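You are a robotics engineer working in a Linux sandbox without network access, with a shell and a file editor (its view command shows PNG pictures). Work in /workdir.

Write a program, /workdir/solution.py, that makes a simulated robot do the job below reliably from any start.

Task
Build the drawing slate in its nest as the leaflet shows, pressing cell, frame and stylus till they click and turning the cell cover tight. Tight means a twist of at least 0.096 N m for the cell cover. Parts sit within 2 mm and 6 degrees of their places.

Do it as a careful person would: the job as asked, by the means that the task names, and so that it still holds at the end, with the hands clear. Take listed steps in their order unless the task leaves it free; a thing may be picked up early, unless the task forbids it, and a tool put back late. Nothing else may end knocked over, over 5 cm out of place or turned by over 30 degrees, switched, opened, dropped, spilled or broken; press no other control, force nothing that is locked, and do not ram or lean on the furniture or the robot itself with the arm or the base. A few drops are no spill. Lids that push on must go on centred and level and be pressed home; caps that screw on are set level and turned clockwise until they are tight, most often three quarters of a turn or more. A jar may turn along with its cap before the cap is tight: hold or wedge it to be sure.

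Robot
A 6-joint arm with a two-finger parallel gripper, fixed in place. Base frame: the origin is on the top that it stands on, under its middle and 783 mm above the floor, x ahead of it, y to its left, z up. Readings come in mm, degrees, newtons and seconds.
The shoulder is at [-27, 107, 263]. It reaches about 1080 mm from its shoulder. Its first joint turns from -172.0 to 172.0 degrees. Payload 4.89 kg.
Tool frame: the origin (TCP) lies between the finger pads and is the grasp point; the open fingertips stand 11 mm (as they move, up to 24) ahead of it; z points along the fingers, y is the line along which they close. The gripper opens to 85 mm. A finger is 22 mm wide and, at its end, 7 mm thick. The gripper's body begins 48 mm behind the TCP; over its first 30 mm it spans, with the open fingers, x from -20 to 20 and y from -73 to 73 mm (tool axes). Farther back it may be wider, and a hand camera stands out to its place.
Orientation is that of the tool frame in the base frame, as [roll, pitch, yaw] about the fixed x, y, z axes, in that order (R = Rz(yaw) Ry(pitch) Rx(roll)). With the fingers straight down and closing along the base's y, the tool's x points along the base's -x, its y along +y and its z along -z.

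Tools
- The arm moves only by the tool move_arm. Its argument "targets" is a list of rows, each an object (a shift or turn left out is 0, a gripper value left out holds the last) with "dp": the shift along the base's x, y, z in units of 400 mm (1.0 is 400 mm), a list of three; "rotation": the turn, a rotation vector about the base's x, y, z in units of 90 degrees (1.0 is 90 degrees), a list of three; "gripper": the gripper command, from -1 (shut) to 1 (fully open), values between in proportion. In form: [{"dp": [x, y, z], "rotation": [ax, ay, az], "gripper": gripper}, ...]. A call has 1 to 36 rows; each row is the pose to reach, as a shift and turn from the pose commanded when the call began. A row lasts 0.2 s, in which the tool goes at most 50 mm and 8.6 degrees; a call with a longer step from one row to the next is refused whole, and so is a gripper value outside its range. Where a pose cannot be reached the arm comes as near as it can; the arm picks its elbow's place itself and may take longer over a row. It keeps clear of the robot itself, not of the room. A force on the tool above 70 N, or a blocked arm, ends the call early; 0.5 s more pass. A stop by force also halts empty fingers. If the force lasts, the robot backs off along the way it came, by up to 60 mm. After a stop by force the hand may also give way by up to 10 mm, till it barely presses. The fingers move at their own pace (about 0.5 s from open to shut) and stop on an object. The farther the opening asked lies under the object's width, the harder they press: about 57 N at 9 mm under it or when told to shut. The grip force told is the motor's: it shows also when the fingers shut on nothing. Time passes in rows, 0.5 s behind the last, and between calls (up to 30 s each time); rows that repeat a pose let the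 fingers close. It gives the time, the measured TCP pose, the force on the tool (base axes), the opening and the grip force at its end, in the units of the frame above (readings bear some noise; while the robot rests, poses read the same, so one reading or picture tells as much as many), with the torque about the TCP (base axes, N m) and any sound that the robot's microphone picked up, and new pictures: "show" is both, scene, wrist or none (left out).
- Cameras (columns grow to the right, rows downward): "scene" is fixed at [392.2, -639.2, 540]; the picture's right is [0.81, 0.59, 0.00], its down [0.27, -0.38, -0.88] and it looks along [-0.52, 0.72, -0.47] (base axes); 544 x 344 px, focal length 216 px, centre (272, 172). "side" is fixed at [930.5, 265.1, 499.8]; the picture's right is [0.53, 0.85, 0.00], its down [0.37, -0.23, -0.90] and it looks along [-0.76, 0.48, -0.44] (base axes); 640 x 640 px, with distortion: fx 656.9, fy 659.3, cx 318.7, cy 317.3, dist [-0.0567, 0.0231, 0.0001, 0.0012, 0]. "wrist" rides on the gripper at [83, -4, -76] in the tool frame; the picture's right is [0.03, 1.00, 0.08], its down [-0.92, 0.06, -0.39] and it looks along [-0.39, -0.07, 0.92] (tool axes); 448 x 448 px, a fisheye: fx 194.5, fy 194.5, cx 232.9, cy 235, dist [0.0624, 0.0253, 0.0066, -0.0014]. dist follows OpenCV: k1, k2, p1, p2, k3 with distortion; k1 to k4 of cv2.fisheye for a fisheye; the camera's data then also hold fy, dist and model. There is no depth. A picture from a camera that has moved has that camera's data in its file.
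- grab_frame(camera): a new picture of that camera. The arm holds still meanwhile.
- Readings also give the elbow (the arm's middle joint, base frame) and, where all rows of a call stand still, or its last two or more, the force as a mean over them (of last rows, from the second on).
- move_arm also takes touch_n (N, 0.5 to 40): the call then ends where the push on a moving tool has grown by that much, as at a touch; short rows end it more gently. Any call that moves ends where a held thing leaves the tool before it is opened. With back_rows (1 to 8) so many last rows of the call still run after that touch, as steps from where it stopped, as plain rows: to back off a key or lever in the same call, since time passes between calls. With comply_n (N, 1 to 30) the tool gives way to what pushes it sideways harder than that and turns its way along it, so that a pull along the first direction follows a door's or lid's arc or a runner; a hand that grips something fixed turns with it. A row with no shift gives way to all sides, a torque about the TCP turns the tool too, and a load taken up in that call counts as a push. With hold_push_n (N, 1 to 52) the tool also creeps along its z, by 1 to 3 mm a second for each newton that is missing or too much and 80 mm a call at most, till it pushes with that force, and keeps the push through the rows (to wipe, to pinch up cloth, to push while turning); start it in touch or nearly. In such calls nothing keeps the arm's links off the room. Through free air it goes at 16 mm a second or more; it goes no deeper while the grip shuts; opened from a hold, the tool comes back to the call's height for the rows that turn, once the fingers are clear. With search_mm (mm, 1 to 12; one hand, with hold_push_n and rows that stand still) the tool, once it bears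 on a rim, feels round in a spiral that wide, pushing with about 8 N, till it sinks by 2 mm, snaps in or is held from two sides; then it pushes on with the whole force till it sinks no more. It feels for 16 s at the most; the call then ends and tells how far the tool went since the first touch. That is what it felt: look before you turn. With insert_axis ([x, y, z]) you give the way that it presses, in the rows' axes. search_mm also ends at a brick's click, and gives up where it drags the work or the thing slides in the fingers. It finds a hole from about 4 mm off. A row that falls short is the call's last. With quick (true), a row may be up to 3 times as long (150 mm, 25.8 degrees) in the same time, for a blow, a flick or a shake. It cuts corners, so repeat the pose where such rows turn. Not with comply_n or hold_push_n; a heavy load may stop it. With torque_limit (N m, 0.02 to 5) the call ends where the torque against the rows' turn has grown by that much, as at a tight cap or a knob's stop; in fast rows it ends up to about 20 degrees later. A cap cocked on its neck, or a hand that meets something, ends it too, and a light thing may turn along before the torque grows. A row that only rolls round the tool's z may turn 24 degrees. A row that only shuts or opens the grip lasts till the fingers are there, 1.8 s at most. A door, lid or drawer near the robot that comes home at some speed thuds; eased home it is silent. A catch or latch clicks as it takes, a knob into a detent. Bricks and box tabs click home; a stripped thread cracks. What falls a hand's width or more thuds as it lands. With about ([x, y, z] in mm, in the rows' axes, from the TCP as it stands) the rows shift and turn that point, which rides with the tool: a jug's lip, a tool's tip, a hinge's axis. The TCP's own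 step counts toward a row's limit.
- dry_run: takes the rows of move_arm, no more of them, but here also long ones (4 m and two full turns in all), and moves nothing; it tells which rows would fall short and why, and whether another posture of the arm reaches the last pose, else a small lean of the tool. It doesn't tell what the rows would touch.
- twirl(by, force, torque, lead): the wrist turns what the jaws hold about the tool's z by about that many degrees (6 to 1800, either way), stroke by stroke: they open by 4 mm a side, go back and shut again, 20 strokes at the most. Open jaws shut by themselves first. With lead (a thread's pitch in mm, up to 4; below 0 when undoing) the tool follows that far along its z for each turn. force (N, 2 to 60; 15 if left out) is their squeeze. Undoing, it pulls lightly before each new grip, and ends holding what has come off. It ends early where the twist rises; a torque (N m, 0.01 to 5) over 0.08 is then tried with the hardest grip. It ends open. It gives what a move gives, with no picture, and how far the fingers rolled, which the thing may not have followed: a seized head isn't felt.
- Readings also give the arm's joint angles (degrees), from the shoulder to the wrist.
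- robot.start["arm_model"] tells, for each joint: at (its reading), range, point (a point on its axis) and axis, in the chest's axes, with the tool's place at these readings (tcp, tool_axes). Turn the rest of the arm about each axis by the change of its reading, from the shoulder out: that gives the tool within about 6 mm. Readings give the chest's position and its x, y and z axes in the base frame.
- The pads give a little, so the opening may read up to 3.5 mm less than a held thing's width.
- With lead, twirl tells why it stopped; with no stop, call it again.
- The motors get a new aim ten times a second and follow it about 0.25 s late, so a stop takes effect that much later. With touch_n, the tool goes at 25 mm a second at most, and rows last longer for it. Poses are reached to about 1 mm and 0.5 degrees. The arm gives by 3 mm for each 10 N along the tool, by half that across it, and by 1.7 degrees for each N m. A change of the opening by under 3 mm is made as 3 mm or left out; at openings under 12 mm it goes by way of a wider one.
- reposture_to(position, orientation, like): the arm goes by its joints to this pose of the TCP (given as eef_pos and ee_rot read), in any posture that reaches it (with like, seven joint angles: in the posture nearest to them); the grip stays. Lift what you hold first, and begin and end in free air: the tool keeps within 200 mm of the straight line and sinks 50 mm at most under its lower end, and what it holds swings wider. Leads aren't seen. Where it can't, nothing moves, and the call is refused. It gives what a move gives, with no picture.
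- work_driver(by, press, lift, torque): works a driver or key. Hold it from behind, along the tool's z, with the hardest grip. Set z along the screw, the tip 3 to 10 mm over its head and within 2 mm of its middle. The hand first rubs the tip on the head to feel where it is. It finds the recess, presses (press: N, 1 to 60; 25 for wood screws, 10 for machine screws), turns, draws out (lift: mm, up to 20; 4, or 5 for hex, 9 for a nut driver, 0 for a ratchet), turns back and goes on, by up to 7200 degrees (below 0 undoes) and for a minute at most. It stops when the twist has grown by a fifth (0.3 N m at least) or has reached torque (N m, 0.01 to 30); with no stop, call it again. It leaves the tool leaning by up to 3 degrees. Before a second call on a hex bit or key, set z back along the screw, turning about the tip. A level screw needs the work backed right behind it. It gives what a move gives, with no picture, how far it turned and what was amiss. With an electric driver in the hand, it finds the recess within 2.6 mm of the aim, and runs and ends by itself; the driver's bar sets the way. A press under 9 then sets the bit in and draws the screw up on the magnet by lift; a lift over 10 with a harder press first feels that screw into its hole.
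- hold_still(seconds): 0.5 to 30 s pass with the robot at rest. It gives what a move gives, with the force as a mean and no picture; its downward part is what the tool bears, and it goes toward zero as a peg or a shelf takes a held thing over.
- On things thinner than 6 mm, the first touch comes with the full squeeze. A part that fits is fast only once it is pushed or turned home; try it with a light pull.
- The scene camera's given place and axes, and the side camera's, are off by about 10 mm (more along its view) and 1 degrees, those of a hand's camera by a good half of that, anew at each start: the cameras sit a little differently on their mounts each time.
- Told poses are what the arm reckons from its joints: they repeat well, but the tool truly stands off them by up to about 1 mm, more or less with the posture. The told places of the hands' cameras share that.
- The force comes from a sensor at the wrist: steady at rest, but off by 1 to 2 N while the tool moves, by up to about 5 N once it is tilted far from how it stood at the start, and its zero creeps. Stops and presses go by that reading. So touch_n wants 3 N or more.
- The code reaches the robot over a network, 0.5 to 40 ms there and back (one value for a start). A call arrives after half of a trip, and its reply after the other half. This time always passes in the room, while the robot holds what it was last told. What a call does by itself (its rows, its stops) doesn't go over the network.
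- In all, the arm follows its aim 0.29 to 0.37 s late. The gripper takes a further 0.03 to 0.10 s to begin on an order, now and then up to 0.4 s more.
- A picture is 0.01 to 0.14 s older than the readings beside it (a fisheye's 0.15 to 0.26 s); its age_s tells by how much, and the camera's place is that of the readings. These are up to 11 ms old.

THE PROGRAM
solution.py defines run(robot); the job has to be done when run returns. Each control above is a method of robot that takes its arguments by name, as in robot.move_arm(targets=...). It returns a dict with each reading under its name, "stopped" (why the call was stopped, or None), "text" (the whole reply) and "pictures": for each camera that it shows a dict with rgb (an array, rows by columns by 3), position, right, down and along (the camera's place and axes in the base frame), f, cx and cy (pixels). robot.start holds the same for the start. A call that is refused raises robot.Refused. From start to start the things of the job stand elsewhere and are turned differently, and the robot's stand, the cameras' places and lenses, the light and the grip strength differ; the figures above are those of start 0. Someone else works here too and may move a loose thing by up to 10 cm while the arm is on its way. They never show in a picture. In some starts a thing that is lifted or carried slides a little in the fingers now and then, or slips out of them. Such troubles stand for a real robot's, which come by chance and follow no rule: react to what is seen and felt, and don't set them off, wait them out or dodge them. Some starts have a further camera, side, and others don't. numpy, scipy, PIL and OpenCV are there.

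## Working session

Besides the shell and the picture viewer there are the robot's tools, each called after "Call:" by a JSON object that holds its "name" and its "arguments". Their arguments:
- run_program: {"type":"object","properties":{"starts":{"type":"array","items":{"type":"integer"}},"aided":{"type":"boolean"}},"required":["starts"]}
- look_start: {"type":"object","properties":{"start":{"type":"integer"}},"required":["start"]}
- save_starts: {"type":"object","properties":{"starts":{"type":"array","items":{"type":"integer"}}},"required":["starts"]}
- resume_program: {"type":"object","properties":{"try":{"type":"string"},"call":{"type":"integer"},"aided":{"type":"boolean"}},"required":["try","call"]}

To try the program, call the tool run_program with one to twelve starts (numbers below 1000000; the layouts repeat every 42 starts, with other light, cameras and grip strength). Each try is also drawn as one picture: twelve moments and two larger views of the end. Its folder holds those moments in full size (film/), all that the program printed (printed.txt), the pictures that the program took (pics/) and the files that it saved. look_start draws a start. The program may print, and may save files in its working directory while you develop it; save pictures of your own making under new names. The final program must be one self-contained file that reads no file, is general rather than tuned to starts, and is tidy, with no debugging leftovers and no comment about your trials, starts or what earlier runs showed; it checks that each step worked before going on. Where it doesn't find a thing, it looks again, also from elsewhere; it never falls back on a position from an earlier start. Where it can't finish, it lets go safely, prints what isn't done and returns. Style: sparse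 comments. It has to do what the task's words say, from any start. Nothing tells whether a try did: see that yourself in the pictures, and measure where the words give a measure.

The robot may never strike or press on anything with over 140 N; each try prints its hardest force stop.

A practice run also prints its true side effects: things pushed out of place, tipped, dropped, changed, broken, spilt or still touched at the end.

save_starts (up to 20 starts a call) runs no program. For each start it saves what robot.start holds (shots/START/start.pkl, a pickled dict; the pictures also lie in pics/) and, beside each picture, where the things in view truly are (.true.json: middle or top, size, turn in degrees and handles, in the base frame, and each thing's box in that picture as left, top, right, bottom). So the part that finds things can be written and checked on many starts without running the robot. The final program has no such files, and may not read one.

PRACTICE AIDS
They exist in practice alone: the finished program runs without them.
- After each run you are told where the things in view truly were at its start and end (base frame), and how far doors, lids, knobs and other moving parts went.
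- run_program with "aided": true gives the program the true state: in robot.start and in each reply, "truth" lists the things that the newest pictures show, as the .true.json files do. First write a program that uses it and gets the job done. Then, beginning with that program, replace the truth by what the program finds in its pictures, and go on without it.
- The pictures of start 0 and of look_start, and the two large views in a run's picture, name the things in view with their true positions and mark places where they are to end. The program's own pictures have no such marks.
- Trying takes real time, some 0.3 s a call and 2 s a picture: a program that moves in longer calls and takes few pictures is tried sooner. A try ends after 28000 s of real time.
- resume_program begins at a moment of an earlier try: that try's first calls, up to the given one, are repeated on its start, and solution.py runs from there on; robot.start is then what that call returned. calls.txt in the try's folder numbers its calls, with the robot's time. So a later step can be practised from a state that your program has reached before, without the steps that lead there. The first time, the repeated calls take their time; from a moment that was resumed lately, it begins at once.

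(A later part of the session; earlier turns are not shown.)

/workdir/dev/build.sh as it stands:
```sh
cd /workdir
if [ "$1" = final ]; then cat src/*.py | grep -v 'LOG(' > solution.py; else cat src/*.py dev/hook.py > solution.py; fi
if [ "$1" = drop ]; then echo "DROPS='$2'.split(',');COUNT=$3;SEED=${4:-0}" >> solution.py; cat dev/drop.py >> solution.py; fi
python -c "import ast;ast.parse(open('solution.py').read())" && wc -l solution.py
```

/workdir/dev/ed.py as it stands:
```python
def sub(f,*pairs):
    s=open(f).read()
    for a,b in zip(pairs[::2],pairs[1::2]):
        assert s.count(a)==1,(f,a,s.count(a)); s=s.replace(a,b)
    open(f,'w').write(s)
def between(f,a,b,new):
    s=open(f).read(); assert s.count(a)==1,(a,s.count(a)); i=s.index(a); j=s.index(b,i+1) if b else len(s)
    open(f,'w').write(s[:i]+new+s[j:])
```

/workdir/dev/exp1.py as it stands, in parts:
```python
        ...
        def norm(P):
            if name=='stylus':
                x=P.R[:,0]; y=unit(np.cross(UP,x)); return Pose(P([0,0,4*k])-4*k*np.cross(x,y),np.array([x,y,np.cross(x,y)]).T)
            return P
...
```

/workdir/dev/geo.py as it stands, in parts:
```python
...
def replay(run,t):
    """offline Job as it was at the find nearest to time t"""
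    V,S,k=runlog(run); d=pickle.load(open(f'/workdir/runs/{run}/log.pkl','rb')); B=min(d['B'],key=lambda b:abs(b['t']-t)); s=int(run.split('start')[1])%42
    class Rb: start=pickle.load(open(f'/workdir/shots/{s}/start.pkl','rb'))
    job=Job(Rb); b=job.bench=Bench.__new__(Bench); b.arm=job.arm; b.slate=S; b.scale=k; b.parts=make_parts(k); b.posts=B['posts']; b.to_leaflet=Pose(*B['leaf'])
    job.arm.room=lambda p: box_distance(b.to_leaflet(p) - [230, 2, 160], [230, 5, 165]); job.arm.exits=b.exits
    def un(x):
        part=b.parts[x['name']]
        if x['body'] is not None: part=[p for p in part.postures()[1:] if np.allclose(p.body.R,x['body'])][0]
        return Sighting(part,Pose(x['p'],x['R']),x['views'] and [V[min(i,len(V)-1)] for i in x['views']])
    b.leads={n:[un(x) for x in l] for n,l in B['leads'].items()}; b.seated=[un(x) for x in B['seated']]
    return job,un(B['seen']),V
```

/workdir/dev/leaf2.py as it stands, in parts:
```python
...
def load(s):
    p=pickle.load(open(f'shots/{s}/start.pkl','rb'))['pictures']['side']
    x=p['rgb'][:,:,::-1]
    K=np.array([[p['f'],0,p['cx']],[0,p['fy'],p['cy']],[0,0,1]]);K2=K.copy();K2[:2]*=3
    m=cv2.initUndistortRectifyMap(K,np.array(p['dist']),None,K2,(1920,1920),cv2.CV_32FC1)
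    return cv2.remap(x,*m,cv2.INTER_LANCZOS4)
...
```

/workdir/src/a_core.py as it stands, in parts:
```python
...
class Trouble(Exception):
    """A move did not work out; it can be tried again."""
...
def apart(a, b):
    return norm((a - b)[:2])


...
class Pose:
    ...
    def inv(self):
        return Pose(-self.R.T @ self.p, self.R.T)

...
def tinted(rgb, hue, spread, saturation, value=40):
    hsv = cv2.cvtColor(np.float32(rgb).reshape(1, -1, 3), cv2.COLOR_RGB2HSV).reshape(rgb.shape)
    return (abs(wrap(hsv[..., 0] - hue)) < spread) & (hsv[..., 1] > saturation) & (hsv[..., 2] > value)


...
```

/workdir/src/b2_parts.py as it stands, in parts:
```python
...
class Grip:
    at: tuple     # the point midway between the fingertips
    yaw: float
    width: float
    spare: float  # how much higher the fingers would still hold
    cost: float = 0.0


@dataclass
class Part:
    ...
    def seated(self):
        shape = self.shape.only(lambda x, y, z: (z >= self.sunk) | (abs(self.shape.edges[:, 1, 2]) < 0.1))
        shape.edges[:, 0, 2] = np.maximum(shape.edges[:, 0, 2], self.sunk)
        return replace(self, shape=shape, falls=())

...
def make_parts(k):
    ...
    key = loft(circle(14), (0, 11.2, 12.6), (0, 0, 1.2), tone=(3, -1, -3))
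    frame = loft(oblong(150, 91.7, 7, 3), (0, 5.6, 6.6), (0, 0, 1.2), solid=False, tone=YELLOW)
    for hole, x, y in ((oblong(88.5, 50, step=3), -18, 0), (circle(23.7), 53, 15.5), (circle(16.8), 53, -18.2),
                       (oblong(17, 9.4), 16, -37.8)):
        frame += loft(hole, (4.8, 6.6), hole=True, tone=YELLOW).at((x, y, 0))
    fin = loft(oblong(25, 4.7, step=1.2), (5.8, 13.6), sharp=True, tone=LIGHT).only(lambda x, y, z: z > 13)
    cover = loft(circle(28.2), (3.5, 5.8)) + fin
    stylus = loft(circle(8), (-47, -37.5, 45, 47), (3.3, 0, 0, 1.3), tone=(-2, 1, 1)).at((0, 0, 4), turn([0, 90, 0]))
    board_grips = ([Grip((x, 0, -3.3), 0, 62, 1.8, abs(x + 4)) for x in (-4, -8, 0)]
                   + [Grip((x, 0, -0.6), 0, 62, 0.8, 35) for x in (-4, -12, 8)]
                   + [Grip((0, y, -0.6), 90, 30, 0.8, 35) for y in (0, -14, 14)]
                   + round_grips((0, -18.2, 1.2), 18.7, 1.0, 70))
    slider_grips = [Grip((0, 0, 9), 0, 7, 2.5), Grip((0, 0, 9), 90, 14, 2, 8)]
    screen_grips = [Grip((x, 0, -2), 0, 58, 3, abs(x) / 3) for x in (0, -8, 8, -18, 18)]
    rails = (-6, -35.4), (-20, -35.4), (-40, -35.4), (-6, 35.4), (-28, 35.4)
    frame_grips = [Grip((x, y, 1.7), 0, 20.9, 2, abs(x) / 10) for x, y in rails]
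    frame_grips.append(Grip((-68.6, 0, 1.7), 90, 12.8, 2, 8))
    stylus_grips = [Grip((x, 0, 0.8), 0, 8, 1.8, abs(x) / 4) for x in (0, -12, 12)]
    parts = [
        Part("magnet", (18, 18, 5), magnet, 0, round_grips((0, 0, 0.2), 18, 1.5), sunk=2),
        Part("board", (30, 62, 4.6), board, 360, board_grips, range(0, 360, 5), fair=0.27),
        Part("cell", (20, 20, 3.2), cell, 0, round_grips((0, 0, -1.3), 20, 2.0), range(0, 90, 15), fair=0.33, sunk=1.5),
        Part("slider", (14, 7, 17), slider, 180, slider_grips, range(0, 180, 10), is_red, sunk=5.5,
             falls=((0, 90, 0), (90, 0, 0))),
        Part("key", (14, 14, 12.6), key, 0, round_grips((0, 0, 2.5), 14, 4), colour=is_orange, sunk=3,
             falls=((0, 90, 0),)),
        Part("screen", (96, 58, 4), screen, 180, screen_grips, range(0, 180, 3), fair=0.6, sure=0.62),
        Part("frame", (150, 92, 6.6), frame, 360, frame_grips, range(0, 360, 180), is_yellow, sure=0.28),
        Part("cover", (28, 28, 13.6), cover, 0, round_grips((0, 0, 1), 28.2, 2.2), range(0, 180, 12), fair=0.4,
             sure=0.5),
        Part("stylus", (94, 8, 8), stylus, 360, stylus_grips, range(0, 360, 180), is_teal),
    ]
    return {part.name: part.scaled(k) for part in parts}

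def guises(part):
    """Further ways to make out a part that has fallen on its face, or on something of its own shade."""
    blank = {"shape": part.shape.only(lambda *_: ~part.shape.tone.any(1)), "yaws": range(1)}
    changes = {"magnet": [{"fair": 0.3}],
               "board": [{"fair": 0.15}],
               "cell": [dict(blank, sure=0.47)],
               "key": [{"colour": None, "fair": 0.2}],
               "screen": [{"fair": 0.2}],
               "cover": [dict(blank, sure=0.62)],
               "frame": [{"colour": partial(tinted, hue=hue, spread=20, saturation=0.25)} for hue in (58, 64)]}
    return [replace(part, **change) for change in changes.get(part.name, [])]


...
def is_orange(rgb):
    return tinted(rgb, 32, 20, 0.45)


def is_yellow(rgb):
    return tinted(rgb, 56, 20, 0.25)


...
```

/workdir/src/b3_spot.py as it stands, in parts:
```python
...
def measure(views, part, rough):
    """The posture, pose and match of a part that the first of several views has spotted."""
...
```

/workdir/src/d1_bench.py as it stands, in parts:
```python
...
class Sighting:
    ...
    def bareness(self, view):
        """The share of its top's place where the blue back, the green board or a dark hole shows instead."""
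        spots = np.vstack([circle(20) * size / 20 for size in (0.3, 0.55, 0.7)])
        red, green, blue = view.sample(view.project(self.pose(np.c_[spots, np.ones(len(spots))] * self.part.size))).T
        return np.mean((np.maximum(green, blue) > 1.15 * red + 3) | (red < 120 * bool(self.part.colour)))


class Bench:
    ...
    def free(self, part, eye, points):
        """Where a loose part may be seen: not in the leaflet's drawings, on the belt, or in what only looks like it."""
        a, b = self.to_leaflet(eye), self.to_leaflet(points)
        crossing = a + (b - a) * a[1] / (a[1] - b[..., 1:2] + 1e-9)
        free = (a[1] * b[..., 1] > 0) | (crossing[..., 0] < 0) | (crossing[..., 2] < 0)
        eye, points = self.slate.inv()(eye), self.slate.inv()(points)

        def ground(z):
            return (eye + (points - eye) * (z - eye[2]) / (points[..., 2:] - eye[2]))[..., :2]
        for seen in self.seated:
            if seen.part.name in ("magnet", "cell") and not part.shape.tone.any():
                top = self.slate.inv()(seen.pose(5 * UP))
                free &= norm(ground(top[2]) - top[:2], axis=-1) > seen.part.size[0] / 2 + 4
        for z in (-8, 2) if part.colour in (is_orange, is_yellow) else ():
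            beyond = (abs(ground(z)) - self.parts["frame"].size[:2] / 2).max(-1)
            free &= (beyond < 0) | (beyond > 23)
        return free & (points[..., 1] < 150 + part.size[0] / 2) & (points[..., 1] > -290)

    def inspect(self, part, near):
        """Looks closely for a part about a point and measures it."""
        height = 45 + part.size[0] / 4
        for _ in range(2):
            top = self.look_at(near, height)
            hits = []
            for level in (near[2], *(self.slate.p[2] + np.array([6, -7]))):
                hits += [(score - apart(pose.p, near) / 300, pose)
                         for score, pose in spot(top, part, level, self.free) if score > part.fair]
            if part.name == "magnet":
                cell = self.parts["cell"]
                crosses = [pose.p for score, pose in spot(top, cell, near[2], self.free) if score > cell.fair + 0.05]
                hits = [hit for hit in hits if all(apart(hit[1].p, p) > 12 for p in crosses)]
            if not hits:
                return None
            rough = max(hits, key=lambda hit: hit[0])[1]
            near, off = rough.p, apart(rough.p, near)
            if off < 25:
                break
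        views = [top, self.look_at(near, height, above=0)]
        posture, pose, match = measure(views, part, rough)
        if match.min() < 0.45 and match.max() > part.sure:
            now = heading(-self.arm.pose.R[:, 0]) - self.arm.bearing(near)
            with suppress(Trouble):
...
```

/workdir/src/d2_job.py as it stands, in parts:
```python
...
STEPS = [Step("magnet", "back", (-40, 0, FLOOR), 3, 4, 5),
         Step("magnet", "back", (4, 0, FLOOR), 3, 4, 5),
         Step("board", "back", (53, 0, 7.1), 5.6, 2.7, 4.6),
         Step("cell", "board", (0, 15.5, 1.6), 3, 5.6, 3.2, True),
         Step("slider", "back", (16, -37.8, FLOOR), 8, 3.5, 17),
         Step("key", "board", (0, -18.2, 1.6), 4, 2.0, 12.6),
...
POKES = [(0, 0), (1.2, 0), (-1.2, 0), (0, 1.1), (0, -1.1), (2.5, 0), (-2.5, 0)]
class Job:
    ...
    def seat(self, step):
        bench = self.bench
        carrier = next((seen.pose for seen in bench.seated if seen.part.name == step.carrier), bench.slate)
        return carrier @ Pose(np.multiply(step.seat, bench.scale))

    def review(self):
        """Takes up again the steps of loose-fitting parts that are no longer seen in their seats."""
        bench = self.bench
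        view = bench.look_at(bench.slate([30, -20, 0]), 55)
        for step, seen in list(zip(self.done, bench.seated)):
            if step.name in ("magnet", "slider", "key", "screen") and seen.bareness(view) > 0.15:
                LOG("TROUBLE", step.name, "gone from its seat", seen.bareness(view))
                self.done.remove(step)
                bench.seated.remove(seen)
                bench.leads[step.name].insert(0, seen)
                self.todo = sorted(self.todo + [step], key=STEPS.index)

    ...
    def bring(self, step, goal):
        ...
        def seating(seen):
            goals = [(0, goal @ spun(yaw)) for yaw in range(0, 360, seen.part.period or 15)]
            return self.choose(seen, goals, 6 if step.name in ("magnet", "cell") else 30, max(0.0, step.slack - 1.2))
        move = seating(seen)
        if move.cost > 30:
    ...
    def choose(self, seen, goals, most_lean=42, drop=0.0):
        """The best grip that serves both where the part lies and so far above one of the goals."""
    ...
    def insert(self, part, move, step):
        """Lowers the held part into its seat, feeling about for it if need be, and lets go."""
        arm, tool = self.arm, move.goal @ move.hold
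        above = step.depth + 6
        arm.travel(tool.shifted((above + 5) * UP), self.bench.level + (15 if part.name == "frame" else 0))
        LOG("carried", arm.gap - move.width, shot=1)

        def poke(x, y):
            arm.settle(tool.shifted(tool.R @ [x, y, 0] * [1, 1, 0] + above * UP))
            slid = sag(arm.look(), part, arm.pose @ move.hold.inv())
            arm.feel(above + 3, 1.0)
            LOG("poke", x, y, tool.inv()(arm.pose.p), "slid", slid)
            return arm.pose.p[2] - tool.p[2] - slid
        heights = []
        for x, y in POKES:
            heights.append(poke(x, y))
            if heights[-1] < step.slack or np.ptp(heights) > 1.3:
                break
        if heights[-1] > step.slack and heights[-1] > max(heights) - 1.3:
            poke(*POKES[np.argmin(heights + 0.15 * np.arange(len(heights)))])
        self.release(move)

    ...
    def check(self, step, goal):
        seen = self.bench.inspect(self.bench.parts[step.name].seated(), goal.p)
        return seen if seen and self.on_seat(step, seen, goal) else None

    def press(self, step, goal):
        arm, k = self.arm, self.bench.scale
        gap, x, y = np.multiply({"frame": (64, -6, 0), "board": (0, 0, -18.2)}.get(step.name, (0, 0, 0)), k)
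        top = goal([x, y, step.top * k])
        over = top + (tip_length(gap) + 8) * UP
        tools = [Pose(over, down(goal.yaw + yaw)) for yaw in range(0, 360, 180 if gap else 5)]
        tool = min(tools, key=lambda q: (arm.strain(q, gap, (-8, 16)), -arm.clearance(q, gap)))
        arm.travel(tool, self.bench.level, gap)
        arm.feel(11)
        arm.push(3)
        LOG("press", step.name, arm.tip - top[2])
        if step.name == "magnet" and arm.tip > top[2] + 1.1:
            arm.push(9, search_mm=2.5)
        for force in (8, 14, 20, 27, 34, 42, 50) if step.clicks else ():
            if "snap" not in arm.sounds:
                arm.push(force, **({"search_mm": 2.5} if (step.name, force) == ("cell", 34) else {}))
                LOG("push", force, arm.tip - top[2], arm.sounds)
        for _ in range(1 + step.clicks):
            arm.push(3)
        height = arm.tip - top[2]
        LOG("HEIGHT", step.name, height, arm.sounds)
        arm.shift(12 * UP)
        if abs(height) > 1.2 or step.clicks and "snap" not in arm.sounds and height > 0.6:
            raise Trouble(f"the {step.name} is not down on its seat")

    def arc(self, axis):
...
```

View /workdir/v/b.png

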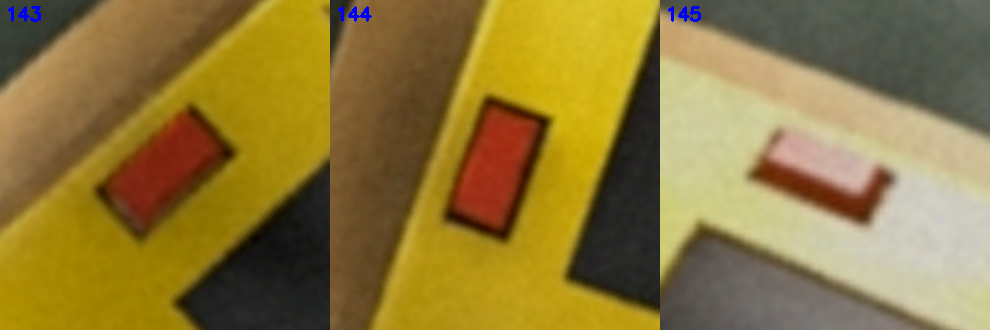

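```bash
cd /workdir && cat > dev/e.py <<'E'
from ed import *
sub('src/b2_parts.py',
"""    at: tuple     # the point midway between the fingertips
    yaw: float
    width: float
    spare: float  # how much higher the fingers would still hold
    cost: float = 0.0
""","""    at: tuple           # the point midway between the fingertips
    yaw: float
    width: float
    spare: float        # how much higher the fingers would still hold
    cost: float = 0.0
    seats: bool = True  # whether the fingers have room to open at the seat
""",
"""[Grip((x, 0, -3.3), 0, 62, 1.8, abs(x + 4)) for x in (-4, -8, 0)]
                   + [Grip((x, 0, -0.6), 0, 62, 0.8, 35) for x in (-4, -12, 8)]
                   + [Grip((0, y, -0.6), 90, 30, 0.8, 35) for y in (0, -14, 14)]""",
"""[Grip((x, 0, -3.3), 0, 62, 1.8, abs(x + 3.3)) for x in (-3.3, -7, 0)]
                   + [Grip((x, 0, -0.6), 0, 62, 0.8, 35) for x in (-3.3, -12, 8)]
                   + [Grip((0, y, -0.6), 90, 30, 0.8, 45, seats=False) for y in (0, -14, 14)]""",
""""key": [{"colour": None, "fair": 0.2}],""",""""key": [{"colour": is_glaring}, {"colour": None, "fair": 0.2}],""",
"""colour=is_orange, sunk=3,
""","""colour=is_orange, sure=0.47, sunk=3,
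""",
"def is_yellow(rgb):",'''def is_glaring(rgb):
    return is_orange(rgb) | tinted(rgb, 56, 20, 0.15, 240)


def is_yellow(rgb):''')
sub('src/d1_bench.py',
"for size in (0.3, 0.55, 0.7)])","for size in (0.2, 0.4, 0.55)])",
"(red < 120 * bool","(red < 110 * bool",
"""        for z in (-8, 2) if part.colour in (is_orange, is_yellow) else ():
            beyond = (abs(ground(z)) - self.parts["frame"].size[:2] / 2).max(-1)
            free &= (beyond < 0) | (beyond > 23)
""","""        for z in (-8, 2):
            beyond = (abs(ground(z)) - self.parts["frame"].size[:2] / 2).max(-1)
            if part.colour in (is_orange, is_glaring, is_yellow):
                free &= (beyond < 0) | (beyond > 23)
            elif part.name == "key":
                free &= beyond < 38
""",
'''    def inspect(self, part, near):
        """Looks closely for a part about a point and measures it."""
''','''    def inspect(self, part, near, seat=None):
        """Looks closely for a part about a point, or just at a seat, and measures it."""
''',
"""            if not hits:
                return None
""","""            if seat:
                hits = [hit for hit in hits if apart(hit[1].p, seat.p) < 25] or [(0, seat)]
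            if not hits:
                return None
""")
sub('src/d2_job.py',
"seen.bareness(view) > 0.15:","seen.bareness(view) > 0.2:",
""".seated(), goal.p)""",""".seated(), goal.p, goal)""",
"""            return self.choose(seen, goals, 6 if step.name in ("magnet", "cell") else 30, max(0.0, step.slack - 1.2))
""","""            part = replace(seen.part, grips=[grip for grip in seen.part.grips if grip.seats])
            most_lean = 6 if step.name in ("magnet", "cell") else 30
            return self.choose(replace(seen, part=part), goals, most_lean, max(0.0, step.slack - 1.2))
""",
"""            if heights[-1] < step.slack or np.ptp(heights) > 1.3:
""","""            if heights[-1] < step.slack or min(heights) < min(max(heights), step.depth) - 1.3:
""",
"""        if heights[-1] > step.slack and heights[-1] > max(heights) - 1.3:
            poke(*POKES[np.argmin(heights + 0.15 * np.arange(len(heights)))])
""","""        deepest = np.argmin(heights + 0.15 * np.arange(len(heights)))
        if heights[-1] > step.slack and deepest < len(heights) - 1:
            poke(*POKES[deepest])
""",
"""            raise Trouble(f"the {step.name} is not down on its seat")
""","""            self.doubts += not step.clicks
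            raise Trouble(f"the {step.name} is not down on its seat")
""")
E
python dev/e.py && sh dev/build.sh && grep -n 'replay' -A14 dev/geo.py | head -30; cat > dev/t.py <<'E'
from geo import *
# seat fallback: true positives and what an EMPTY seat scores
for run in sorted(glob.glob('runs/048_start*'))[:12]:
    run=run[5:]; job,_,V=replay(run,1e9); b=job.bench; D=pickle.load(open(f'runs/{run}/log.pkl','rb')); S=b.slate
    def sights(n): return [s for s in D['S'] if s['name']==n and s['tag']=='inspect' and np.all(abs(S.inv()(s['p'])[:2])<(70,45))]
    row=[]
    for name,prev in (('magnet','magnet0'),('board','magnet'),('cell','board'),('slider','cell'),('key','cell'),('screen','magnet'),('frame','screen'),('cover','frame'),('stylus','frame'),('key','key')):
        s=sights(prev.strip('0'))
        if not s: continue
        ids=s[0 if prev[-1]=='0' else -1]['views']; step=[x for x in STEPS if x.name==name][-1]; goal=job.seat(step)
        p,P,q=measure([V[i] for i in ids],b.parts[name].seated(),goal); q=np.sort(q)[-2:]@[.35,.65]
        job.threaded=False; job.arm.sounds=''; off=goal.inv()@P
        row.append('%s %.2f%s'%(name[:3],q,'!' if q>p.sure and norm(off.p[:2])<2.6 and -3.5<off.p[2]<step.depth+1.5 else ''))
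    print(run[-2:],' '.join(row))
E
python dev/t.py
```

```text
1702 solution.py
41:def replay(run,t):
42-    """offline Job as it was at the find nearest to time t"""
43-    V,S,k=runlog(run); d=pickle.load(open(f'/workdir/runs/{run}/log.pkl','rb')); B=min(d['B'],key=lambda b:abs(b['t']-t)); s=int(run.split('start')[1])%42
44-    class Rb: start=pickle.load(open(f'/workdir/shots/{s}/start.pkl','rb'))
45-    job=Job(Rb); b=job.bench=Bench.__new__(Bench); b.arm=job.arm; b.slate=S; b.scale=k; b.parts=make_parts(k); b.posts=B['posts']; b.to_leaflet=Pose(*B['leaf'])
46-    job.arm.room=lambda p: box_distance(b.to_leaflet(p) - [230, 2, 160], [230, 5, 165]); job.arm.exits=b.exits
47-    def un(x):
48-        part=b.parts[x['name']]
49-        if x['body'] is not None: part=[p for p in part.postures()[1:] if np.allclose(p.body.R,x['body'])][0]
50-        return Sighting(part,Pose(x['p'],x['R']),x['views'] and [V[min(i,len(V)-1)] for i in x['views']])
51-    b.leads={n:[un(x) for x in l] for n,l in B['leads'].items()}; b.seated=[un(x) for x in B['seated']]
52-    return job,un(B['seen']),V
51 mag 0.62! boa 0.08 cel 0.30 sli 0.19 key 0.31 scr 0.35 fra 0.16 cov 0.21 sty 0.07 key 0.68!
52 mag 0.66! boa 0.16 cel 0.26 sli 0.20 key 0.22 scr 0.30 fra 0.21 cov 0.23 sty 0.08 key 0.75!
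53 mag 0.66! boa 0.09 cel 0.24 sli 0.26 key 0.35 scr 0.30 fra 0.20 cov 0.25 sty 0.30 key 0.73!
54 mag 0.61! boa 0.12 cel 0.26 sli 0.15 key 0.26 scr 0.25 fra 0.15 cov 0.19 sty 0.28 key 0.80!
57 mag 0.64! boa 0.12 cel 0.29 sli 0.29 key 0.39 scr 0.30 fra 0.17 cov 0.31 sty 0.19 key 0.75!
61 mag 0.70 boa 0.10 cel 0.33 sli 0.47! key 0.40 scr 0.26 fra 0.17 cov 0.26 sty 0.21 key 0.71!
67 mag 0.66! boa 0.13 cel 0.33 sli 0.40 key 0.35 scr 0.35 fra 0.18 cov 0.27 sty 0.27 key 0.73!
68 mag 0.56! boa 0.07 cel 0.22 sli 0.30 key 0.35 scr 0.25 fra 0.18 cov 0.18 sty 0.29 key 0.82!
69 mag 0.66! boa 0.16 cel 0.28 sli 0.17 key 0.31 scr 0.29 fra 0.09 cov 0.25 sty 0.23 key 0.73!
71 mag 0.64! boa 0.17 cel 0.26 sli 0.29 key 0.20 scr 0.33 fra 0.11 cov 0.37 sty 0.28 key 0.65!
72 mag 0.60! boa 0.13 cel 0.26 sli 0.22 key 0.32 scr 0.37 fra 0.19 cov 0.21 sty 0.06 key 0.79!
74 mag 0.62! boa 0.11 cel 0.32 sli 0.29 key 0.29 scr 0.27 fra 0.18 cov 0.23 sty 0.22 key 0.71!
```

```bash
cd /workdir; python dev/stray.py 048_start61:key:121 040_start49:key:0 2>&1 | cut -c1-170; sh dev/build.sh final; python dev/unused.py; awk 'length>120 {print FNR": "length}' solution.py; sh dev/build.sh
```

```text
048_start61:key:121 [ 49.94 -16.49  14.06] 0
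   122: 0.00/0.47 122: 0.00/0.45 122: 0.80/0.00 122: 0.92/0.00 (array([  0.77,   0.17, -15.82]), 49, array([0.74]), True)
   122: 0.91/0.42 122: 0.91/0.44 122: 0.87/0.00 122: 0.84/0.00 (array([-0.95,  0.64,  6.56]), 0, array([0.73]), False)
   122: 0.00/0.12 122: 0.00/0.11 122: 0.00/0.11 122: 0.33/0.11 (array([ 1.11,  0.14, 10.67]), 0, array([0.78]), False)
040_start49:key:0 [ 50.6  -17.15  15.05] 180
   102: 0.39/0.61 104: 0.00/0.32 111: 0.00/0.40 113: 0.00/0.00 (array([ -0.46,  -0.79, -10.91]), 0, array([0.41, 0.11]), True)
   102: 0.39/0.00 104: 0.00/0.33 111: 0.00/0.40 113: 0.00/0.00 (array([ -0.46,  -0.79, -10.91]), 0, array([0.41, 0.11]), True)
   102: 0.00/0.12 104: 0.00/0.10 111: 0.00/0.00 113: 0.00/0.11 None
1626 solution.py
1702 solution.py
```

Call:
{"name": "run_program", "arguments": {"starts": [103,96,104,75,76,77,78,79,80,81,82,83], "aided": true}}

```text
start 103: the program ran to its end; ended at 1109 s after 614 calls; force stops 0; side effects: none; picture: runs/049_start103/film.png
truly, at the start (base frame, mm): round magnet middle [159.0, 744.0, 11.0], turned -81.0 degrees; round magnet middle [168.0, 845.0, 11.0], turned -85.0 degrees; slate circuit board middle [86.0, 620.0, 10.0], turned -104.0 degrees; erase key middle [172.0, 900.0, 7.0], turned 1.0 degrees; lock slider middle [219.0, 843.0, 3.0], turned 17.0 degrees; screen panel middle [57.0, 518.0, 10.0], turned 91.0 degrees; coin cell middle [192.0, 943.0, 10.0], turned 91.0 degrees; slate frame middle [8.0, 646.0, 12.0], turned 101.0 degrees; cell cover middle [119.0, 890.0, 1.0], turned -21.0 degrees; stylus middle [-9.0, 403.0, -2.0], turned -28.0 degrees; slate parts board middle [38.0, 564.0, 3.0], turned 76.0 degrees; front shell middle [-282.0, 636.0, 5.0], turned 84.0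 degrees; battery middle [-269.0, 680.0, 5.0], turned -94.0 degrees
truly, at the end (base frame, mm): round magnet middle [26.0, 824.0, 7.0], turned -160.0 degrees; round magnet middle [20.0, 783.0, 7.0], turned 13.0 degrees; slate circuit board middle [32.0, 869.0, 11.0], turned 82.0 degrees; erase key middle [49.0, 867.0, 16.0], turned -129.0 degrees; lock slider middle [63.0, 830.0, 13.0], turned 82.0 degrees; screen panel middle [23.0, 803.0, 13.0], turned 82.0 degrees; coin cell middle [18.0, 871.0, 12.0], turned -115.0 degrees; slate frame middle [26.0, 820.0, 17.0], turned 82.0 degrees; cell cover middle [18.0, 871.0, 22.0], turned -152.0 degrees; stylus middle [-11.0, 808.0, 22.0], turned 82.0 degrees; slate back middle [26.0, 820.0, 8.0], turned 82.0 degrees; small parts board middle [177.0, 871.0, 2.0], turned 80.0 degrees; slate parts board middle [38.0, 564.0, 3.0], turned 76.0 degrees; battery middle [-269.0, 680.0, 5.0], turned -94.0 degrees; toy handle number two middle [-281.0, 680.0, 1.0], turned -94.0 degrees; front shell middle [-282.0, 636.0, 5.0], turned 84.0 degrees
troubles 0

start 96: the program ran to its end; ended at 1036 s after 562 calls; force stops 0; side effects: none; picture: runs/049_start96/film.png
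truly, at the start (base frame, mm): round magnet middle [284.0, 914.0, 10.0], turned 92.0 degrees; round magnet middle [303.0, 828.0, 10.0], turned 77.0 degrees; slate circuit board middle [298.0, 549.0, 12.0], turned 116.0 degrees; erase key middle [359.0, 811.0, 2.0], turned -127.0 degrees; lock slider middle [329.0, 663.0, 4.0], turned -163.0 degrees; screen panel middle [320.0, 431.0, 12.0], turned 77.0 degrees; coin cell middle [326.0, 729.0, 9.0], turned 118.0 degrees; slate frame middle [143.0, 443.0, 13.0], turned 147.0 degrees; cell cover middle [336.0, 874.0, 2.0], turned 84.0 degrees; stylus middle [264.0, 744.0, -1.0], turned -97.0 degrees; slate parts board middle [278.0, 468.0, 5.0], turned 103.0 degrees
truly, at the end (base frame, mm): round magnet middle [172.0, 757.0, 9.0], turned 123.0 degrees; round magnet middle [180.0, 711.0, 9.0], turned 124.0 degrees; slate circuit board middle [162.0, 808.0, 14.0], turned 101.0 degrees; erase key middle [181.0, 812.0, 20.0], turned -129.0 degrees; lock slider middle [208.0, 777.0, 15.0], turned -80.0 degrees; screen panel middle [176.0, 734.0, 15.0], turned 100.0 degrees; coin cell middle [146.0, 805.0, 15.0], turned 140.0 degrees; slate frame middle [172.0, 753.0, 20.0], turned 100.0 degrees; cell cover middle [146.0, 805.0, 26.0], turned -121.0 degrees; stylus middle [137.0, 727.0, 26.0], turned 100.0 degrees; slate back middle [172.0, 753.0, 11.0], turned 100.0 degrees; small parts board middle [300.0, 847.0, 1.0], turned 101.0 degrees; slate parts board middle [278.0, 468.0, 5.0], turned 103.0 degrees; slate leaflet middle [113.0, 1061.0, 129.0], turned 99.0 degrees; toy handle number two middle [-78.0, 526.0, 1.0], turned -76.0 degrees; front shell middle [-66.0, 484.0, 5.0], turned 102.0 degrees
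troubles 0

start 104: the program ran to its end; ended at 984 s after 578 calls; force stops 0; side effects: none; picture: runs/049_start104/film.png
truly, at the start (base frame, mm): round magnet middle [928.0, 195.0, 9.0], turned -133.0 degrees; round magnet middle [850.0, 126.0, 9.0], turned 27.0 degrees; slate circuit board middle [642.0, 36.0, 10.0], turned 21.0 degrees; erase key middle [727.0, 105.0, 1.0], turned -66.0 degrees; lock slider middle [643.0, 169.0, -2.0], turned 134.0 degrees; screen panel middle [560.0, -42.0, 10.0], turned -136.0 degrees; coin cell middle [777.0, 44.0, 9.0], turned -124.0 degrees; slate frame middle [614.0, 61.0, 14.0], turned 120.0 degrees; cell cover middle [802.0, 42.0, 7.0], turned 159.0 degrees; stylus middle [582.0, -111.0, 4.0], turned 12.0 degrees
truly, at the end (base frame, mm): round magnet middle [736.0, 227.0, 7.0], turned -93.0 degrees; round magnet middle [705.0, 199.0, 7.0], turned 79.0 degrees; slate circuit board middle [772.0, 258.0, 11.0], turned 41.0 degrees; erase key middle [783.0, 245.0, 17.0], turned -86.0 degrees; lock slider middle [769.0, 207.0, 13.0], turned 43.0 degrees; screen panel middle [720.0, 213.0, 13.0], turned -138.0 degrees; coin cell middle [762.0, 269.0, 12.0], turned -129.0 degrees; slate frame middle [733.0, 224.0, 18.0], turned 42.0 degrees; cell cover middle [761.0, 269.0, 22.0], turned 42.0 degrees; stylus middle [697.0, 239.0, 23.0], turned 42.0 degrees; slate back middle [733.0, 224.0, 9.0], turned 42.0 degrees; small parts board middle [870.0, 140.0, 1.0], turned 45.0 degrees; slate parts board middle [573.0, 14.0, 3.0], turned 41.0 degrees; slate leaflet middle [972.0, 464.0, 120.0], turned 41.0 degrees; toy handle number two middle [409.0, 316.0, 1.0], turned -134.0 degrees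; front shell middle [601.0, 530.0, 5.0], turned 35.0 degrees
troubles 0

start 75: the program ran to its end; ended at 976 s after 560 calls; force stops 0; side effects: none; picture: runs/049_start75/film.png
truly, at the start (base frame, mm): round magnet middle [612.0, -396.0, 6.0], turned 163.0 degrees; round magnet middle [698.0, -447.0, 6.0], turned 167.0 degrees; slate circuit board middle [558.0, -242.0, 7.0], turned -20.0 degrees; erase key middle [653.0, -227.0, -3.0], turned -15.0 degrees; lock slider middle [699.0, -502.0, -1.0], turned -108.0 degrees; screen panel middle [457.0, -186.0, 7.0], turned -32.0 degrees; coin cell middle [786.0, -501.0, 5.0], turned -40.0 degrees; slate frame middle [565.0, -124.0, 10.0], turned 169.0 degrees; cell cover middle [697.0, -386.0, -2.0], turned 116.0 degrees; stylus middle [476.0, -296.0, 1.0], turned 99.0 degrees
truly, at the end (base frame, mm): round magnet middle [755.0, -322.0, 4.0], turned -123.0 degrees; round magnet middle [719.0, -300.0, 4.0], turned -134.0 degrees; slate circuit board middle [795.0, -346.0, 8.0], turned -31.0 degrees; erase key middle [787.0, -360.0, 13.0], turned 31.0 degrees; lock slider middle [746.0, -359.0, 9.0], turned -31.0 degrees; screen panel middle [737.0, -311.0, 9.0], turned -31.0 degrees; coin cell middle [803.0, -333.0, 9.0], turned -44.0 degrees; slate frame middle [752.0, -320.0, 14.0], turned -31.0 degrees; cell cover middle [803.0, -333.0, 19.0], turned 169.0 degrees; stylus middle [755.0, -281.0, 19.0], turned -30.0 degrees; slate back middle [752.0, -320.0, 5.0], turned -31.0 degrees; small parts board middle [720.0, -463.0, -3.0], turned -30.0 degrees; slate parts board middle [515.0, -179.0, 0.0], turned -32.0 degrees; battery middle [736.0, 7.0, 1.0], turned 153.0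 degrees; toy handle number two middle [741.0, 17.0, -3.0], turned 153.0 degrees; front shell middle [701.0, 35.0, 1.0], turned -29.0 degrees
troubles 2

start 76: the program ran to its end; ended at 977 s after 561 calls; force stops 0; side effects: none; picture: runs/049_start76/film.png
truly, at the start (base frame, mm): round magnet middle [517.0, -534.0, 10.0], turned -46.0 degrees; round magnet middle [584.0, -596.0, 10.0], turned 137.0 degrees; slate circuit board middle [430.0, -347.0, 10.0], turned 138.0 degrees; erase key middle [675.0, -543.0, 0.0], turned -175.0 degrees; lock slider middle [520.0, -560.0, 9.0], turned 175.0 degrees; screen panel middle [345.0, -274.0, 10.0], turned 155.0 degrees; coin cell middle [658.0, -655.0, 9.0], turned 143.0 degrees; slate frame middle [426.0, -134.0, 7.0], turned -116.0 degrees; cell cover middle [542.0, -473.0, 1.0], turned -172.0 degrees; stylus middle [609.0, -231.0, -2.0], turned 150.0 degrees; slate parts board middle [404.0, -278.0, 3.0], turned -42.0 degrees; front shell middle [676.0, -78.0, 4.0], turned -39.0 degrees
truly, at the end (base frame, mm): round magnet middle [666.0, -438.0, 7.0], turned -3.0 degrees; round magnet middle [633.0, -410.0, 7.0], turned -170.0 degrees; slate circuit board middle [703.0, -471.0, 11.0], turned -40.0 degrees; erase key middle [691.0, -484.0, 17.0], turned 101.0 degrees; lock slider middle [651.0, -475.0, 13.0], turned 140.0 degrees; screen panel middle [650.0, -424.0, 13.0], turned 139.0 degrees; coin cell middle [713.0, -459.0, 12.0], turned -162.0 degrees; slate frame middle [663.0, -436.0, 18.0], turned -41.0 degrees; cell cover middle [713.0, -459.0, 22.0], turned -158.0 degrees; stylus middle [673.0, -397.0, 23.0], turned -41.0 degrees; slate back middle [663.0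, -436.0, 8.0], turned -41.0 degrees; small parts board middle [605.0, -612.0, 1.0], turned -41.0 degrees; slate parts board middle [404.0, -278.0, 3.0], turned -42.0 degrees; slate leaflet middle [926.0, -636.0, 126.0], turned -42.0 degrees; battery middle [705.0, -112.0, 4.0], turned 143.0 degrees; toy handle number two middle [712.0, -103.0, 0.0], turned 143.0 degrees
troubles 1

start 77: the program ran to its end; ended at 1091 s after 635 calls; force stops 0; side effects: none; picture: runs/049_start77/film.png
truly, at the start (base frame, mm): round magnet middle [715.0, -573.0, 10.0], turned 143.0 degrees; round magnet middle [630.0, -516.0, 10.0], turned -35.0 degrees; slate circuit board middle [485.0, -311.0, 9.0], turned -41.0 degrees; erase key middle [750.0, -581.0, 6.0], turned -84.0 degrees; lock slider middle [621.0, -444.0, -3.0], turned 143.0 degrees; screen panel middle [385.0, -268.0, 9.0], turned 143.0 degrees; coin cell middle [550.0, -457.0, 9.0], turned -43.0 degrees; slate frame middle [406.0, -146.0, 10.0], turned -29.0 degrees; cell cover middle [535.0, -516.0, 0.0], turned -116.0 degrees; stylus middle [576.0, -304.0, -2.0], turned -128.0 degrees; slate parts board middle [442.0, -256.0, 2.0], turned -26.0 degrees; slate back middle [667.0, -383.0, 7.0], turned -34.0 degrees; small parts board middle [650.0, -530.0, 0.0], turned -35.0 degrees
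truly, at the end (base frame, mm): round magnet middle [671.0, -386.0, 6.0], turned -176.0 degrees; round magnet middle [637.0, -362.0, 6.0], turned 23.0 degrees; slate circuit board middle [709.0, -411.0, 10.0], turned -34.0 degrees; erase key middle [699.0, -426.0, 15.0], turned -117.0 degrees; lock slider middle [660.0, -421.0, 12.0], turned -34.0 degrees; screen panel middle [654.0, -374.0, 12.0], turned 146.0 degrees; coin cell middle [717.0, -399.0, 11.0], turned -2.0 degrees; slate frame middle [668.0, -384.0, 16.0], turned -34.0 degrees; cell cover middle [717.0, -400.0, 21.0], turned -142.0 degrees; stylus middle [673.0, -345.0, 21.0], turned -34.0 degrees; slate back middle [668.0, -384.0, 7.0], turned -34.0 degrees; small parts board middle [650.0, -530.0, 0.0], turned -35.0 degrees; slate parts board middle [442.0, -256.0, 2.0], turned -26.0 degrees; slate leaflet middle [939.0, -554.0, 122.0], turned -38.0 degrees; battery middle [673.0, -57.0, 3.0], turned 150.0 degrees; toy handle number two middle [679.0, -47.0, 0.0], turned 150.0 degrees
troubles 0

start 78: the program ran to its end; ended at 446 s after 262 calls; force stops 0; side effects: none; picture: runs/049_start78/film.png
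truly, at the start (base frame, mm): round magnet middle [219.0, 729.0, 8.0], turned 84.0 degrees; round magnet middle [240.0, 913.0, 8.0], turned -121.0 degrees; slate circuit board middle [156.0, 558.0, 9.0], turned -94.0 degrees; erase key middle [172.0, 841.0, -1.0], turned -134.0 degrees; lock slider middle [97.0, 684.0, 1.0], turned 84.0 degrees; screen panel middle [129.0, 438.0, 9.0], turned 88.0 degrees; coin cell middle [227.0, 825.0, 7.0], turned 49.0 degrees; slate frame middle [21.0, 480.0, 14.0], turned 81.0 degrees; cell cover middle [280.0, 849.0, 0.0], turned -97.0 degrees; stylus middle [178.0, 687.0, -3.0], turned 12.0 degrees; slate parts board middle [108.0, 493.0, 2.0], turned 78.0 degrees
truly, at the end (base frame, mm): round magnet middle [51.0, 764.0, 6.0], turned 54.0 degrees; round magnet middle [240.0, 913.0, 8.0], turned -121.0 degrees; slate circuit board middle [156.0, 558.0, 9.0], turned -94.0 degrees; erase key middle [172.0, 841.0, -1.0], turned -134.0 degrees; lock slider middle [97.0, 684.0, 1.0], turned 84.0 degrees; screen panel middle [129.0, 438.0, 9.0], turned 88.0 degrees; coin cell middle [227.0, 825.0, 7.0], turned 49.0 degrees; slate frame middle [21.0, 480.0, 14.0], turned 81.0 degrees; cell cover middle [280.0, 849.0, 0.0], turned -97.0 degrees; stylus middle [178.0, 687.0, -3.0], turned 12.0 degrees; slate back middle [84.0, 807.0, 7.0], turned 84.0 degrees; small parts board middle [232.0, 846.0, -1.0], turned 84.0 degrees; slate leaflet middle [93.0, 1120.0, 124.0], turned 84.0 degrees; slate parts board middle [108.0, 493.0, 2.0], turned 78.0 degrees; battery middle [-200.0, 989.0, 3.0], turned -101.0 degrees; front shell middle [-217.0, 947.0, 3.0], turned 77.0 degrees
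Stopped: the magnet would not go in: something is in the way beside the magnet. Not done: magnet, magnet, board, cell, slider, key, screen, frame, cover, stylus.
troubles 14

start 79: the program ran to its end; ended at 874 s after 490 calls; force stops 0; side effects: none; picture: runs/049_start79/film.png
truly, at the start (base frame, mm): round magnet middle [240.0, 783.0, 13.0], turned -113.0 degrees; round magnet middle [252.0, 880.0, 13.0], turned -80.0 degrees; slate circuit board middle [160.0, 598.0, 14.0], turned 102.0 degrees; erase key middle [278.0, 763.0, 5.0], turned -143.0 degrees; lock slider middle [170.0, 707.0, 7.0], turned 142.0 degrees; screen panel middle [150.0, 492.0, 14.0], turned -102.0 degrees; coin cell middle [220.0, 679.0, 13.0], turned -120.0 degrees; slate frame middle [225.0, 444.0, 12.0], turned -114.0 degrees; cell cover middle [265.0, 938.0, 11.0], turned -175.0 degrees; stylus middle [234.0, 592.0, 8.0], turned 121.0 degrees
truly, at the end (base frame, mm): round magnet middle [84.0, 739.0, 11.0], turned -32.0 degrees; round magnet middle [90.0, 780.0, 11.0], turned -90.0 degrees; slate circuit board middle [97.0, 825.0, 15.0], turned 82.0 degrees; erase key middle [114.0, 822.0, 20.0], turned -19.0 degrees; lock slider middle [127.0, 786.0, 16.0], turned 82.0 degrees; screen panel middle [87.0, 759.0, 16.0], turned -99.0 degrees; coin cell middle [83.0, 827.0, 16.0], turned -173.0 degrees; slate frame middle [90.0, 776.0, 21.0], turned 81.0 degrees; cell cover middle [83.0, 827.0, 25.0], turned 176.0 degrees; stylus middle [53.0, 765.0, 26.0], turned 82.0 degrees; slate back middle [90.0, 776.0, 12.0], turned 81.0 degrees; small parts board middle [239.0, 809.0, 5.0], turned 81.0 degrees; slate parts board middle [125.0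, 538.0, 7.0], turned 85.0 degrees; battery middle [-208.0, 639.0, 8.0], turned -95.0 degrees; toy handle number two middle [-219.0, 640.0, 5.0], turned -95.0 degrees; front shell middle [-221.0, 596.0, 9.0], turned 83.0 degrees
troubles 0

start 80: the program ran to its end; ended at 808 s after 465 calls; force stops 0; side effects: none; picture: runs/049_start80/film.png
truly, at the start (base frame, mm): round magnet middle [722.0, 64.0, 10.0], turned 38.0 degrees; round magnet middle [792.0, 129.0, 10.0], turned 34.0 degrees; slate circuit board middle [618.0, 15.0, 11.0], turned -139.0 degrees; erase key middle [882.0, 111.0, 1.0], turned 118.0 degrees; lock slider middle [751.0, 16.0, 3.0], turned 136.0 degrees; screen panel middle [524.0, -62.0, 11.0], turned -118.0 degrees; coin cell middle [873.0, 193.0, 9.0], turned -141.0 degrees; slate frame middle [518.0, 146.0, 9.0], turned -63.0 degrees; cell cover middle [942.0, 160.0, 2.0], turned -5.0 degrees; stylus middle [408.0, 86.0, -1.0], turned -115.0 degrees; battery middle [405.0, 319.0, 5.0], turned -136.0 degrees; toy handle number two middle [396.0, 327.0, 1.0], turned -136.0 degrees; front shell middle [367.0, 294.0, 5.0], turned 42.0 degrees; battery lead middle [365.0, 331.0, 12.0]; slate back middle [718.0, 226.0, 10.0], turned 40.0 degrees; slate parts board middle [537.0, -3.0, 4.0], turned 43.0 degrees
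truly, at the end (base frame, mm): round magnet middle [721.0, 229.0, 8.0], turned 93.0 degrees; round magnet middle [687.0, 200.0, 8.0], turned 88.0 degrees; slate circuit board middle [759.0, 260.0, 12.0], turned 40.0 degrees; erase key middle [771.0, 246.0, 18.0], turned 159.0 degrees; lock slider middle [755.0, 207.0, 14.0], turned -140.0 degrees; screen panel middle [704.0, 214.0, 14.0], turned -140.0 degrees; coin cell middle [749.0, 272.0, 13.0], turned -126.0 degrees; slate frame middle [718.0, 226.0, 19.0], turned 40.0 degrees; cell cover middle [749.0, 273.0, 24.0], turned 27.0 degrees; stylus middle [680.0, 243.0, 25.0], turned 40.0 degrees; small parts board middle [815.0, 145.0, 1.0], turned 39.0 degrees; slate back middle [718.0, 226.0, 10.0], turned 40.0 degrees; slate parts board middle [538.0, -4.0, 4.0], turned 43.0 degrees; slate leaflet middle [960.0, 458.0, 123.0], turned 42.0 degrees; battery middle [405.0, 319.0, 5.0], turned -136.0 degrees; toy handle number two middle [396.0, 327.0, 1.0], turned -136.0 degrees
troubles 0

start 81: the program ran to its end; ended at 944 s after 542 calls; force stops 0; side effects: slate pen on the floor; picture: runs/049_start81/film.png
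truly, at the start (base frame, mm): round magnet middle [741.0, 37.0, 9.0], turned 14.0 degrees; round magnet middle [831.0, 64.0, 9.0], turned 8.0 degrees; slate circuit board middle [629.0, 85.0, 11.0], turned -6.0 degrees; erase key middle [998.0, 49.0, 0.0], turned -54.0 degrees; lock slider middle [876.0, 159.0, 11.0], turned -53.0 degrees; screen panel middle [507.0, 83.0, 10.0], turned -175.0 degrees; coin cell middle [924.0, 87.0, 8.0], turned 6.0 degrees; slate frame middle [557.0, 240.0, 10.0], turned 118.0 degrees; cell cover middle [876.0, 68.0, 7.0], turned -173.0 degrees; stylus middle [487.0, -16.0, 4.0], turned 169.0 degrees; slate parts board middle [555.0, 118.0, 3.0], turned 3.0 degrees
truly, at the end (base frame, mm): round magnet middle [785.0, 211.0, 7.0], turned 49.0 degrees; round magnet middle [740.0, 203.0, 7.0], turned 52.0 degrees; slate circuit board middle [836.0, 218.0, 12.0], turned 9.0 degrees; erase key middle [839.0, 201.0, 18.0], turned -148.0 degrees; lock slider middle [804.0, 174.0, 14.0], turned -171.0 degrees; screen panel middle [762.0, 207.0, 14.0], turned -171.0 degrees; coin cell middle [834.0, 235.0, 13.0], turned 9.0 degrees; slate frame middle [782.0, 210.0, 19.0], turned 9.0 degrees; cell cover middle [834.0, 235.0, 24.0], turned -163.0 degrees; stylus middle [978.0, -238.0, -782.0], turned 170.0 degrees; slate back middle [782.0, 210.0, 9.0], turned 9.0 degrees; small parts board middle [855.0, 65.0, 0.0], turned 14.0 degrees; slate parts board middle [555.0, 118.0, 3.0], turned 3.0 degrees; battery middle [561.0, 451.0, 4.0], turned -167.0 degrees; slate leaflet middle [1104.0, 271.0, 130.0], turned 8.0 degrees; toy handle number two middle [558.0, 462.0, 0.0], turned -167.0 degrees
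Stopped: the stylus was not found. Not done: stylus.
troubles 0

start 82: the program ran to its end; ended at 946 s after 528 calls; force stops 0; side effects: none; picture: runs/049_start82/film.png
truly, at the start (base frame, mm): round magnet middle [316.0, 727.0, 16.0], turned -80.0 degrees; round magnet middle [299.0, 831.0, 16.0], turned 114.0 degrees; slate circuit board middle [306.0, 579.0, 17.0], turned -72.0 degrees; erase key middle [275.0, 710.0, 7.0], turned 49.0 degrees; lock slider middle [340.0, 846.0, 9.0], turned -43.0 degrees; screen panel middle [336.0, 460.0, 16.0], turned -90.0 degrees; coin cell middle [270.0, 931.0, 15.0], turned 99.0 degrees; slate frame middle [183.0, 437.0, 18.0], turned 77.0 degrees; cell cover middle [264.0, 775.0, 7.0], turned 125.0 degrees; stylus middle [404.0, 463.0, 15.0], turned 96.0 degrees; slate parts board middle [286.0, 494.0, 9.0], turned 104.0 degrees; slate back middle [163.0, 769.0, 15.0], turned 102.0 degrees; battery middle [-67.0, 537.0, 10.0], turned -74.0 degrees; front shell middle [-64.0, 492.0, 10.0], turned 104.0 degrees; toy handle number two middle [-78.0, 533.0, 6.0], turned -74.0 degrees; battery lead middle [-95.0, 508.0, 16.0]
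truly, at the end (base frame, mm): round magnet middle [162.0, 774.0, 13.0], turned -54.0 degrees; round magnet middle [172.0, 729.0, 13.0], turned 155.0 degrees; slate circuit board middle [152.0, 823.0, 18.0], turned 102.0 degrees; erase key middle [170.0, 827.0, 24.0], turned 166.0 degrees; lock slider middle [198.0, 794.0, 20.0], turned -78.0 degrees; screen panel middle [167.0, 751.0, 20.0], turned -78.0 degrees; coin cell middle [136.0, 819.0, 19.0], turned 102.0 degrees; slate frame middle [163.0, 769.0, 25.0], turned 102.0 degrees; cell cover middle [136.0, 820.0, 30.0], turned 120.0 degrees; stylus middle [130.0, 743.0, 30.0], turned 102.0 degrees; slate back middle [163.0, 769.0, 15.0], turned 102.0 degrees; small parts board middle [291.0, 853.0, 6.0], turned 102.0 degrees; slate parts board middle [286.0, 494.0, 9.0], turned 104.0 degrees; slate leaflet middle [86.0, 1088.0, 133.0], turned 102.0 degrees; toy handle number two middle [-78.0, 533.0, 6.0], turned -74.0 degrees; front shell middle [-64.0, 492.0, 10.0], turned 104.0 degrees
troubles 0

start 83: the program ran to its end; ended at 985 s after 547 calls; force stops 0; side effects: none; picture: runs/049_start83/film.png
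truly, at the start (base frame, mm): round magnet middle [250.0, 738.0, 7.0], turned 53.0 degrees; round magnet middle [274.0, 916.0, 7.0], turned -97.0 degrees; slate circuit board middle [173.0, 631.0, 8.0], turned -105.0 degrees; erase key middle [267.0, 683.0, -3.0], turned -127.0 degrees; lock slider middle [295.0, 716.0, 0.0], turned -95.0 degrees; screen panel middle [157.0, 511.0, 8.0], turned 97.0 degrees; coin cell middle [262.0, 826.0, 6.0], turned -109.0 degrees; slate frame middle [65.0, 459.0, 7.0], turned 113.0 degrees; cell cover middle [259.0, 870.0, 4.0], turned 141.0 degrees; stylus middle [102.0, 680.0, 5.0], turned -94.0 degrees
truly, at the end (base frame, mm): round magnet middle [120.0, 818.0, 5.0], turned 121.0 degrees; round magnet middle [113.0, 772.0, 5.0], turned -95.0 degrees; slate circuit board middle [128.0, 871.0, 9.0], turned 81.0 degrees; erase key middle [147.0, 868.0, 15.0], turned -164.0 degrees; lock slider middle [162.0, 825.0, 11.0], turned -99.0 degrees; screen panel middle [117.0, 795.0, 11.0], turned 81.0 degrees; coin cell middle [111.0, 873.0, 10.0], turned -142.0 degrees; slate frame middle [120.0, 814.0, 16.0], turned 81.0 degrees; cell cover middle [112.0, 873.0, 21.0], turned 135.0 degrees; stylus middle [78.0, 801.0, 22.0], turned 82.0 degrees; slate back middle [120.0, 814.0, 6.0], turned 81.0 degrees; small parts board middle [269.0, 847.0, -2.0], turned 81.0 degrees; slate parts board middle [127.0, 565.0, 0.0], turned 81.0 degrees; battery middle [-178.0, 677.0, 0.0], turned -95.0 degrees; toy handle number two middle [-189.0, 678.0, -3.0], turned -95.0 degrees; front shell middle [-192.0, 634.0, 0.0], turned 83.0 degrees
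troubles 0
```

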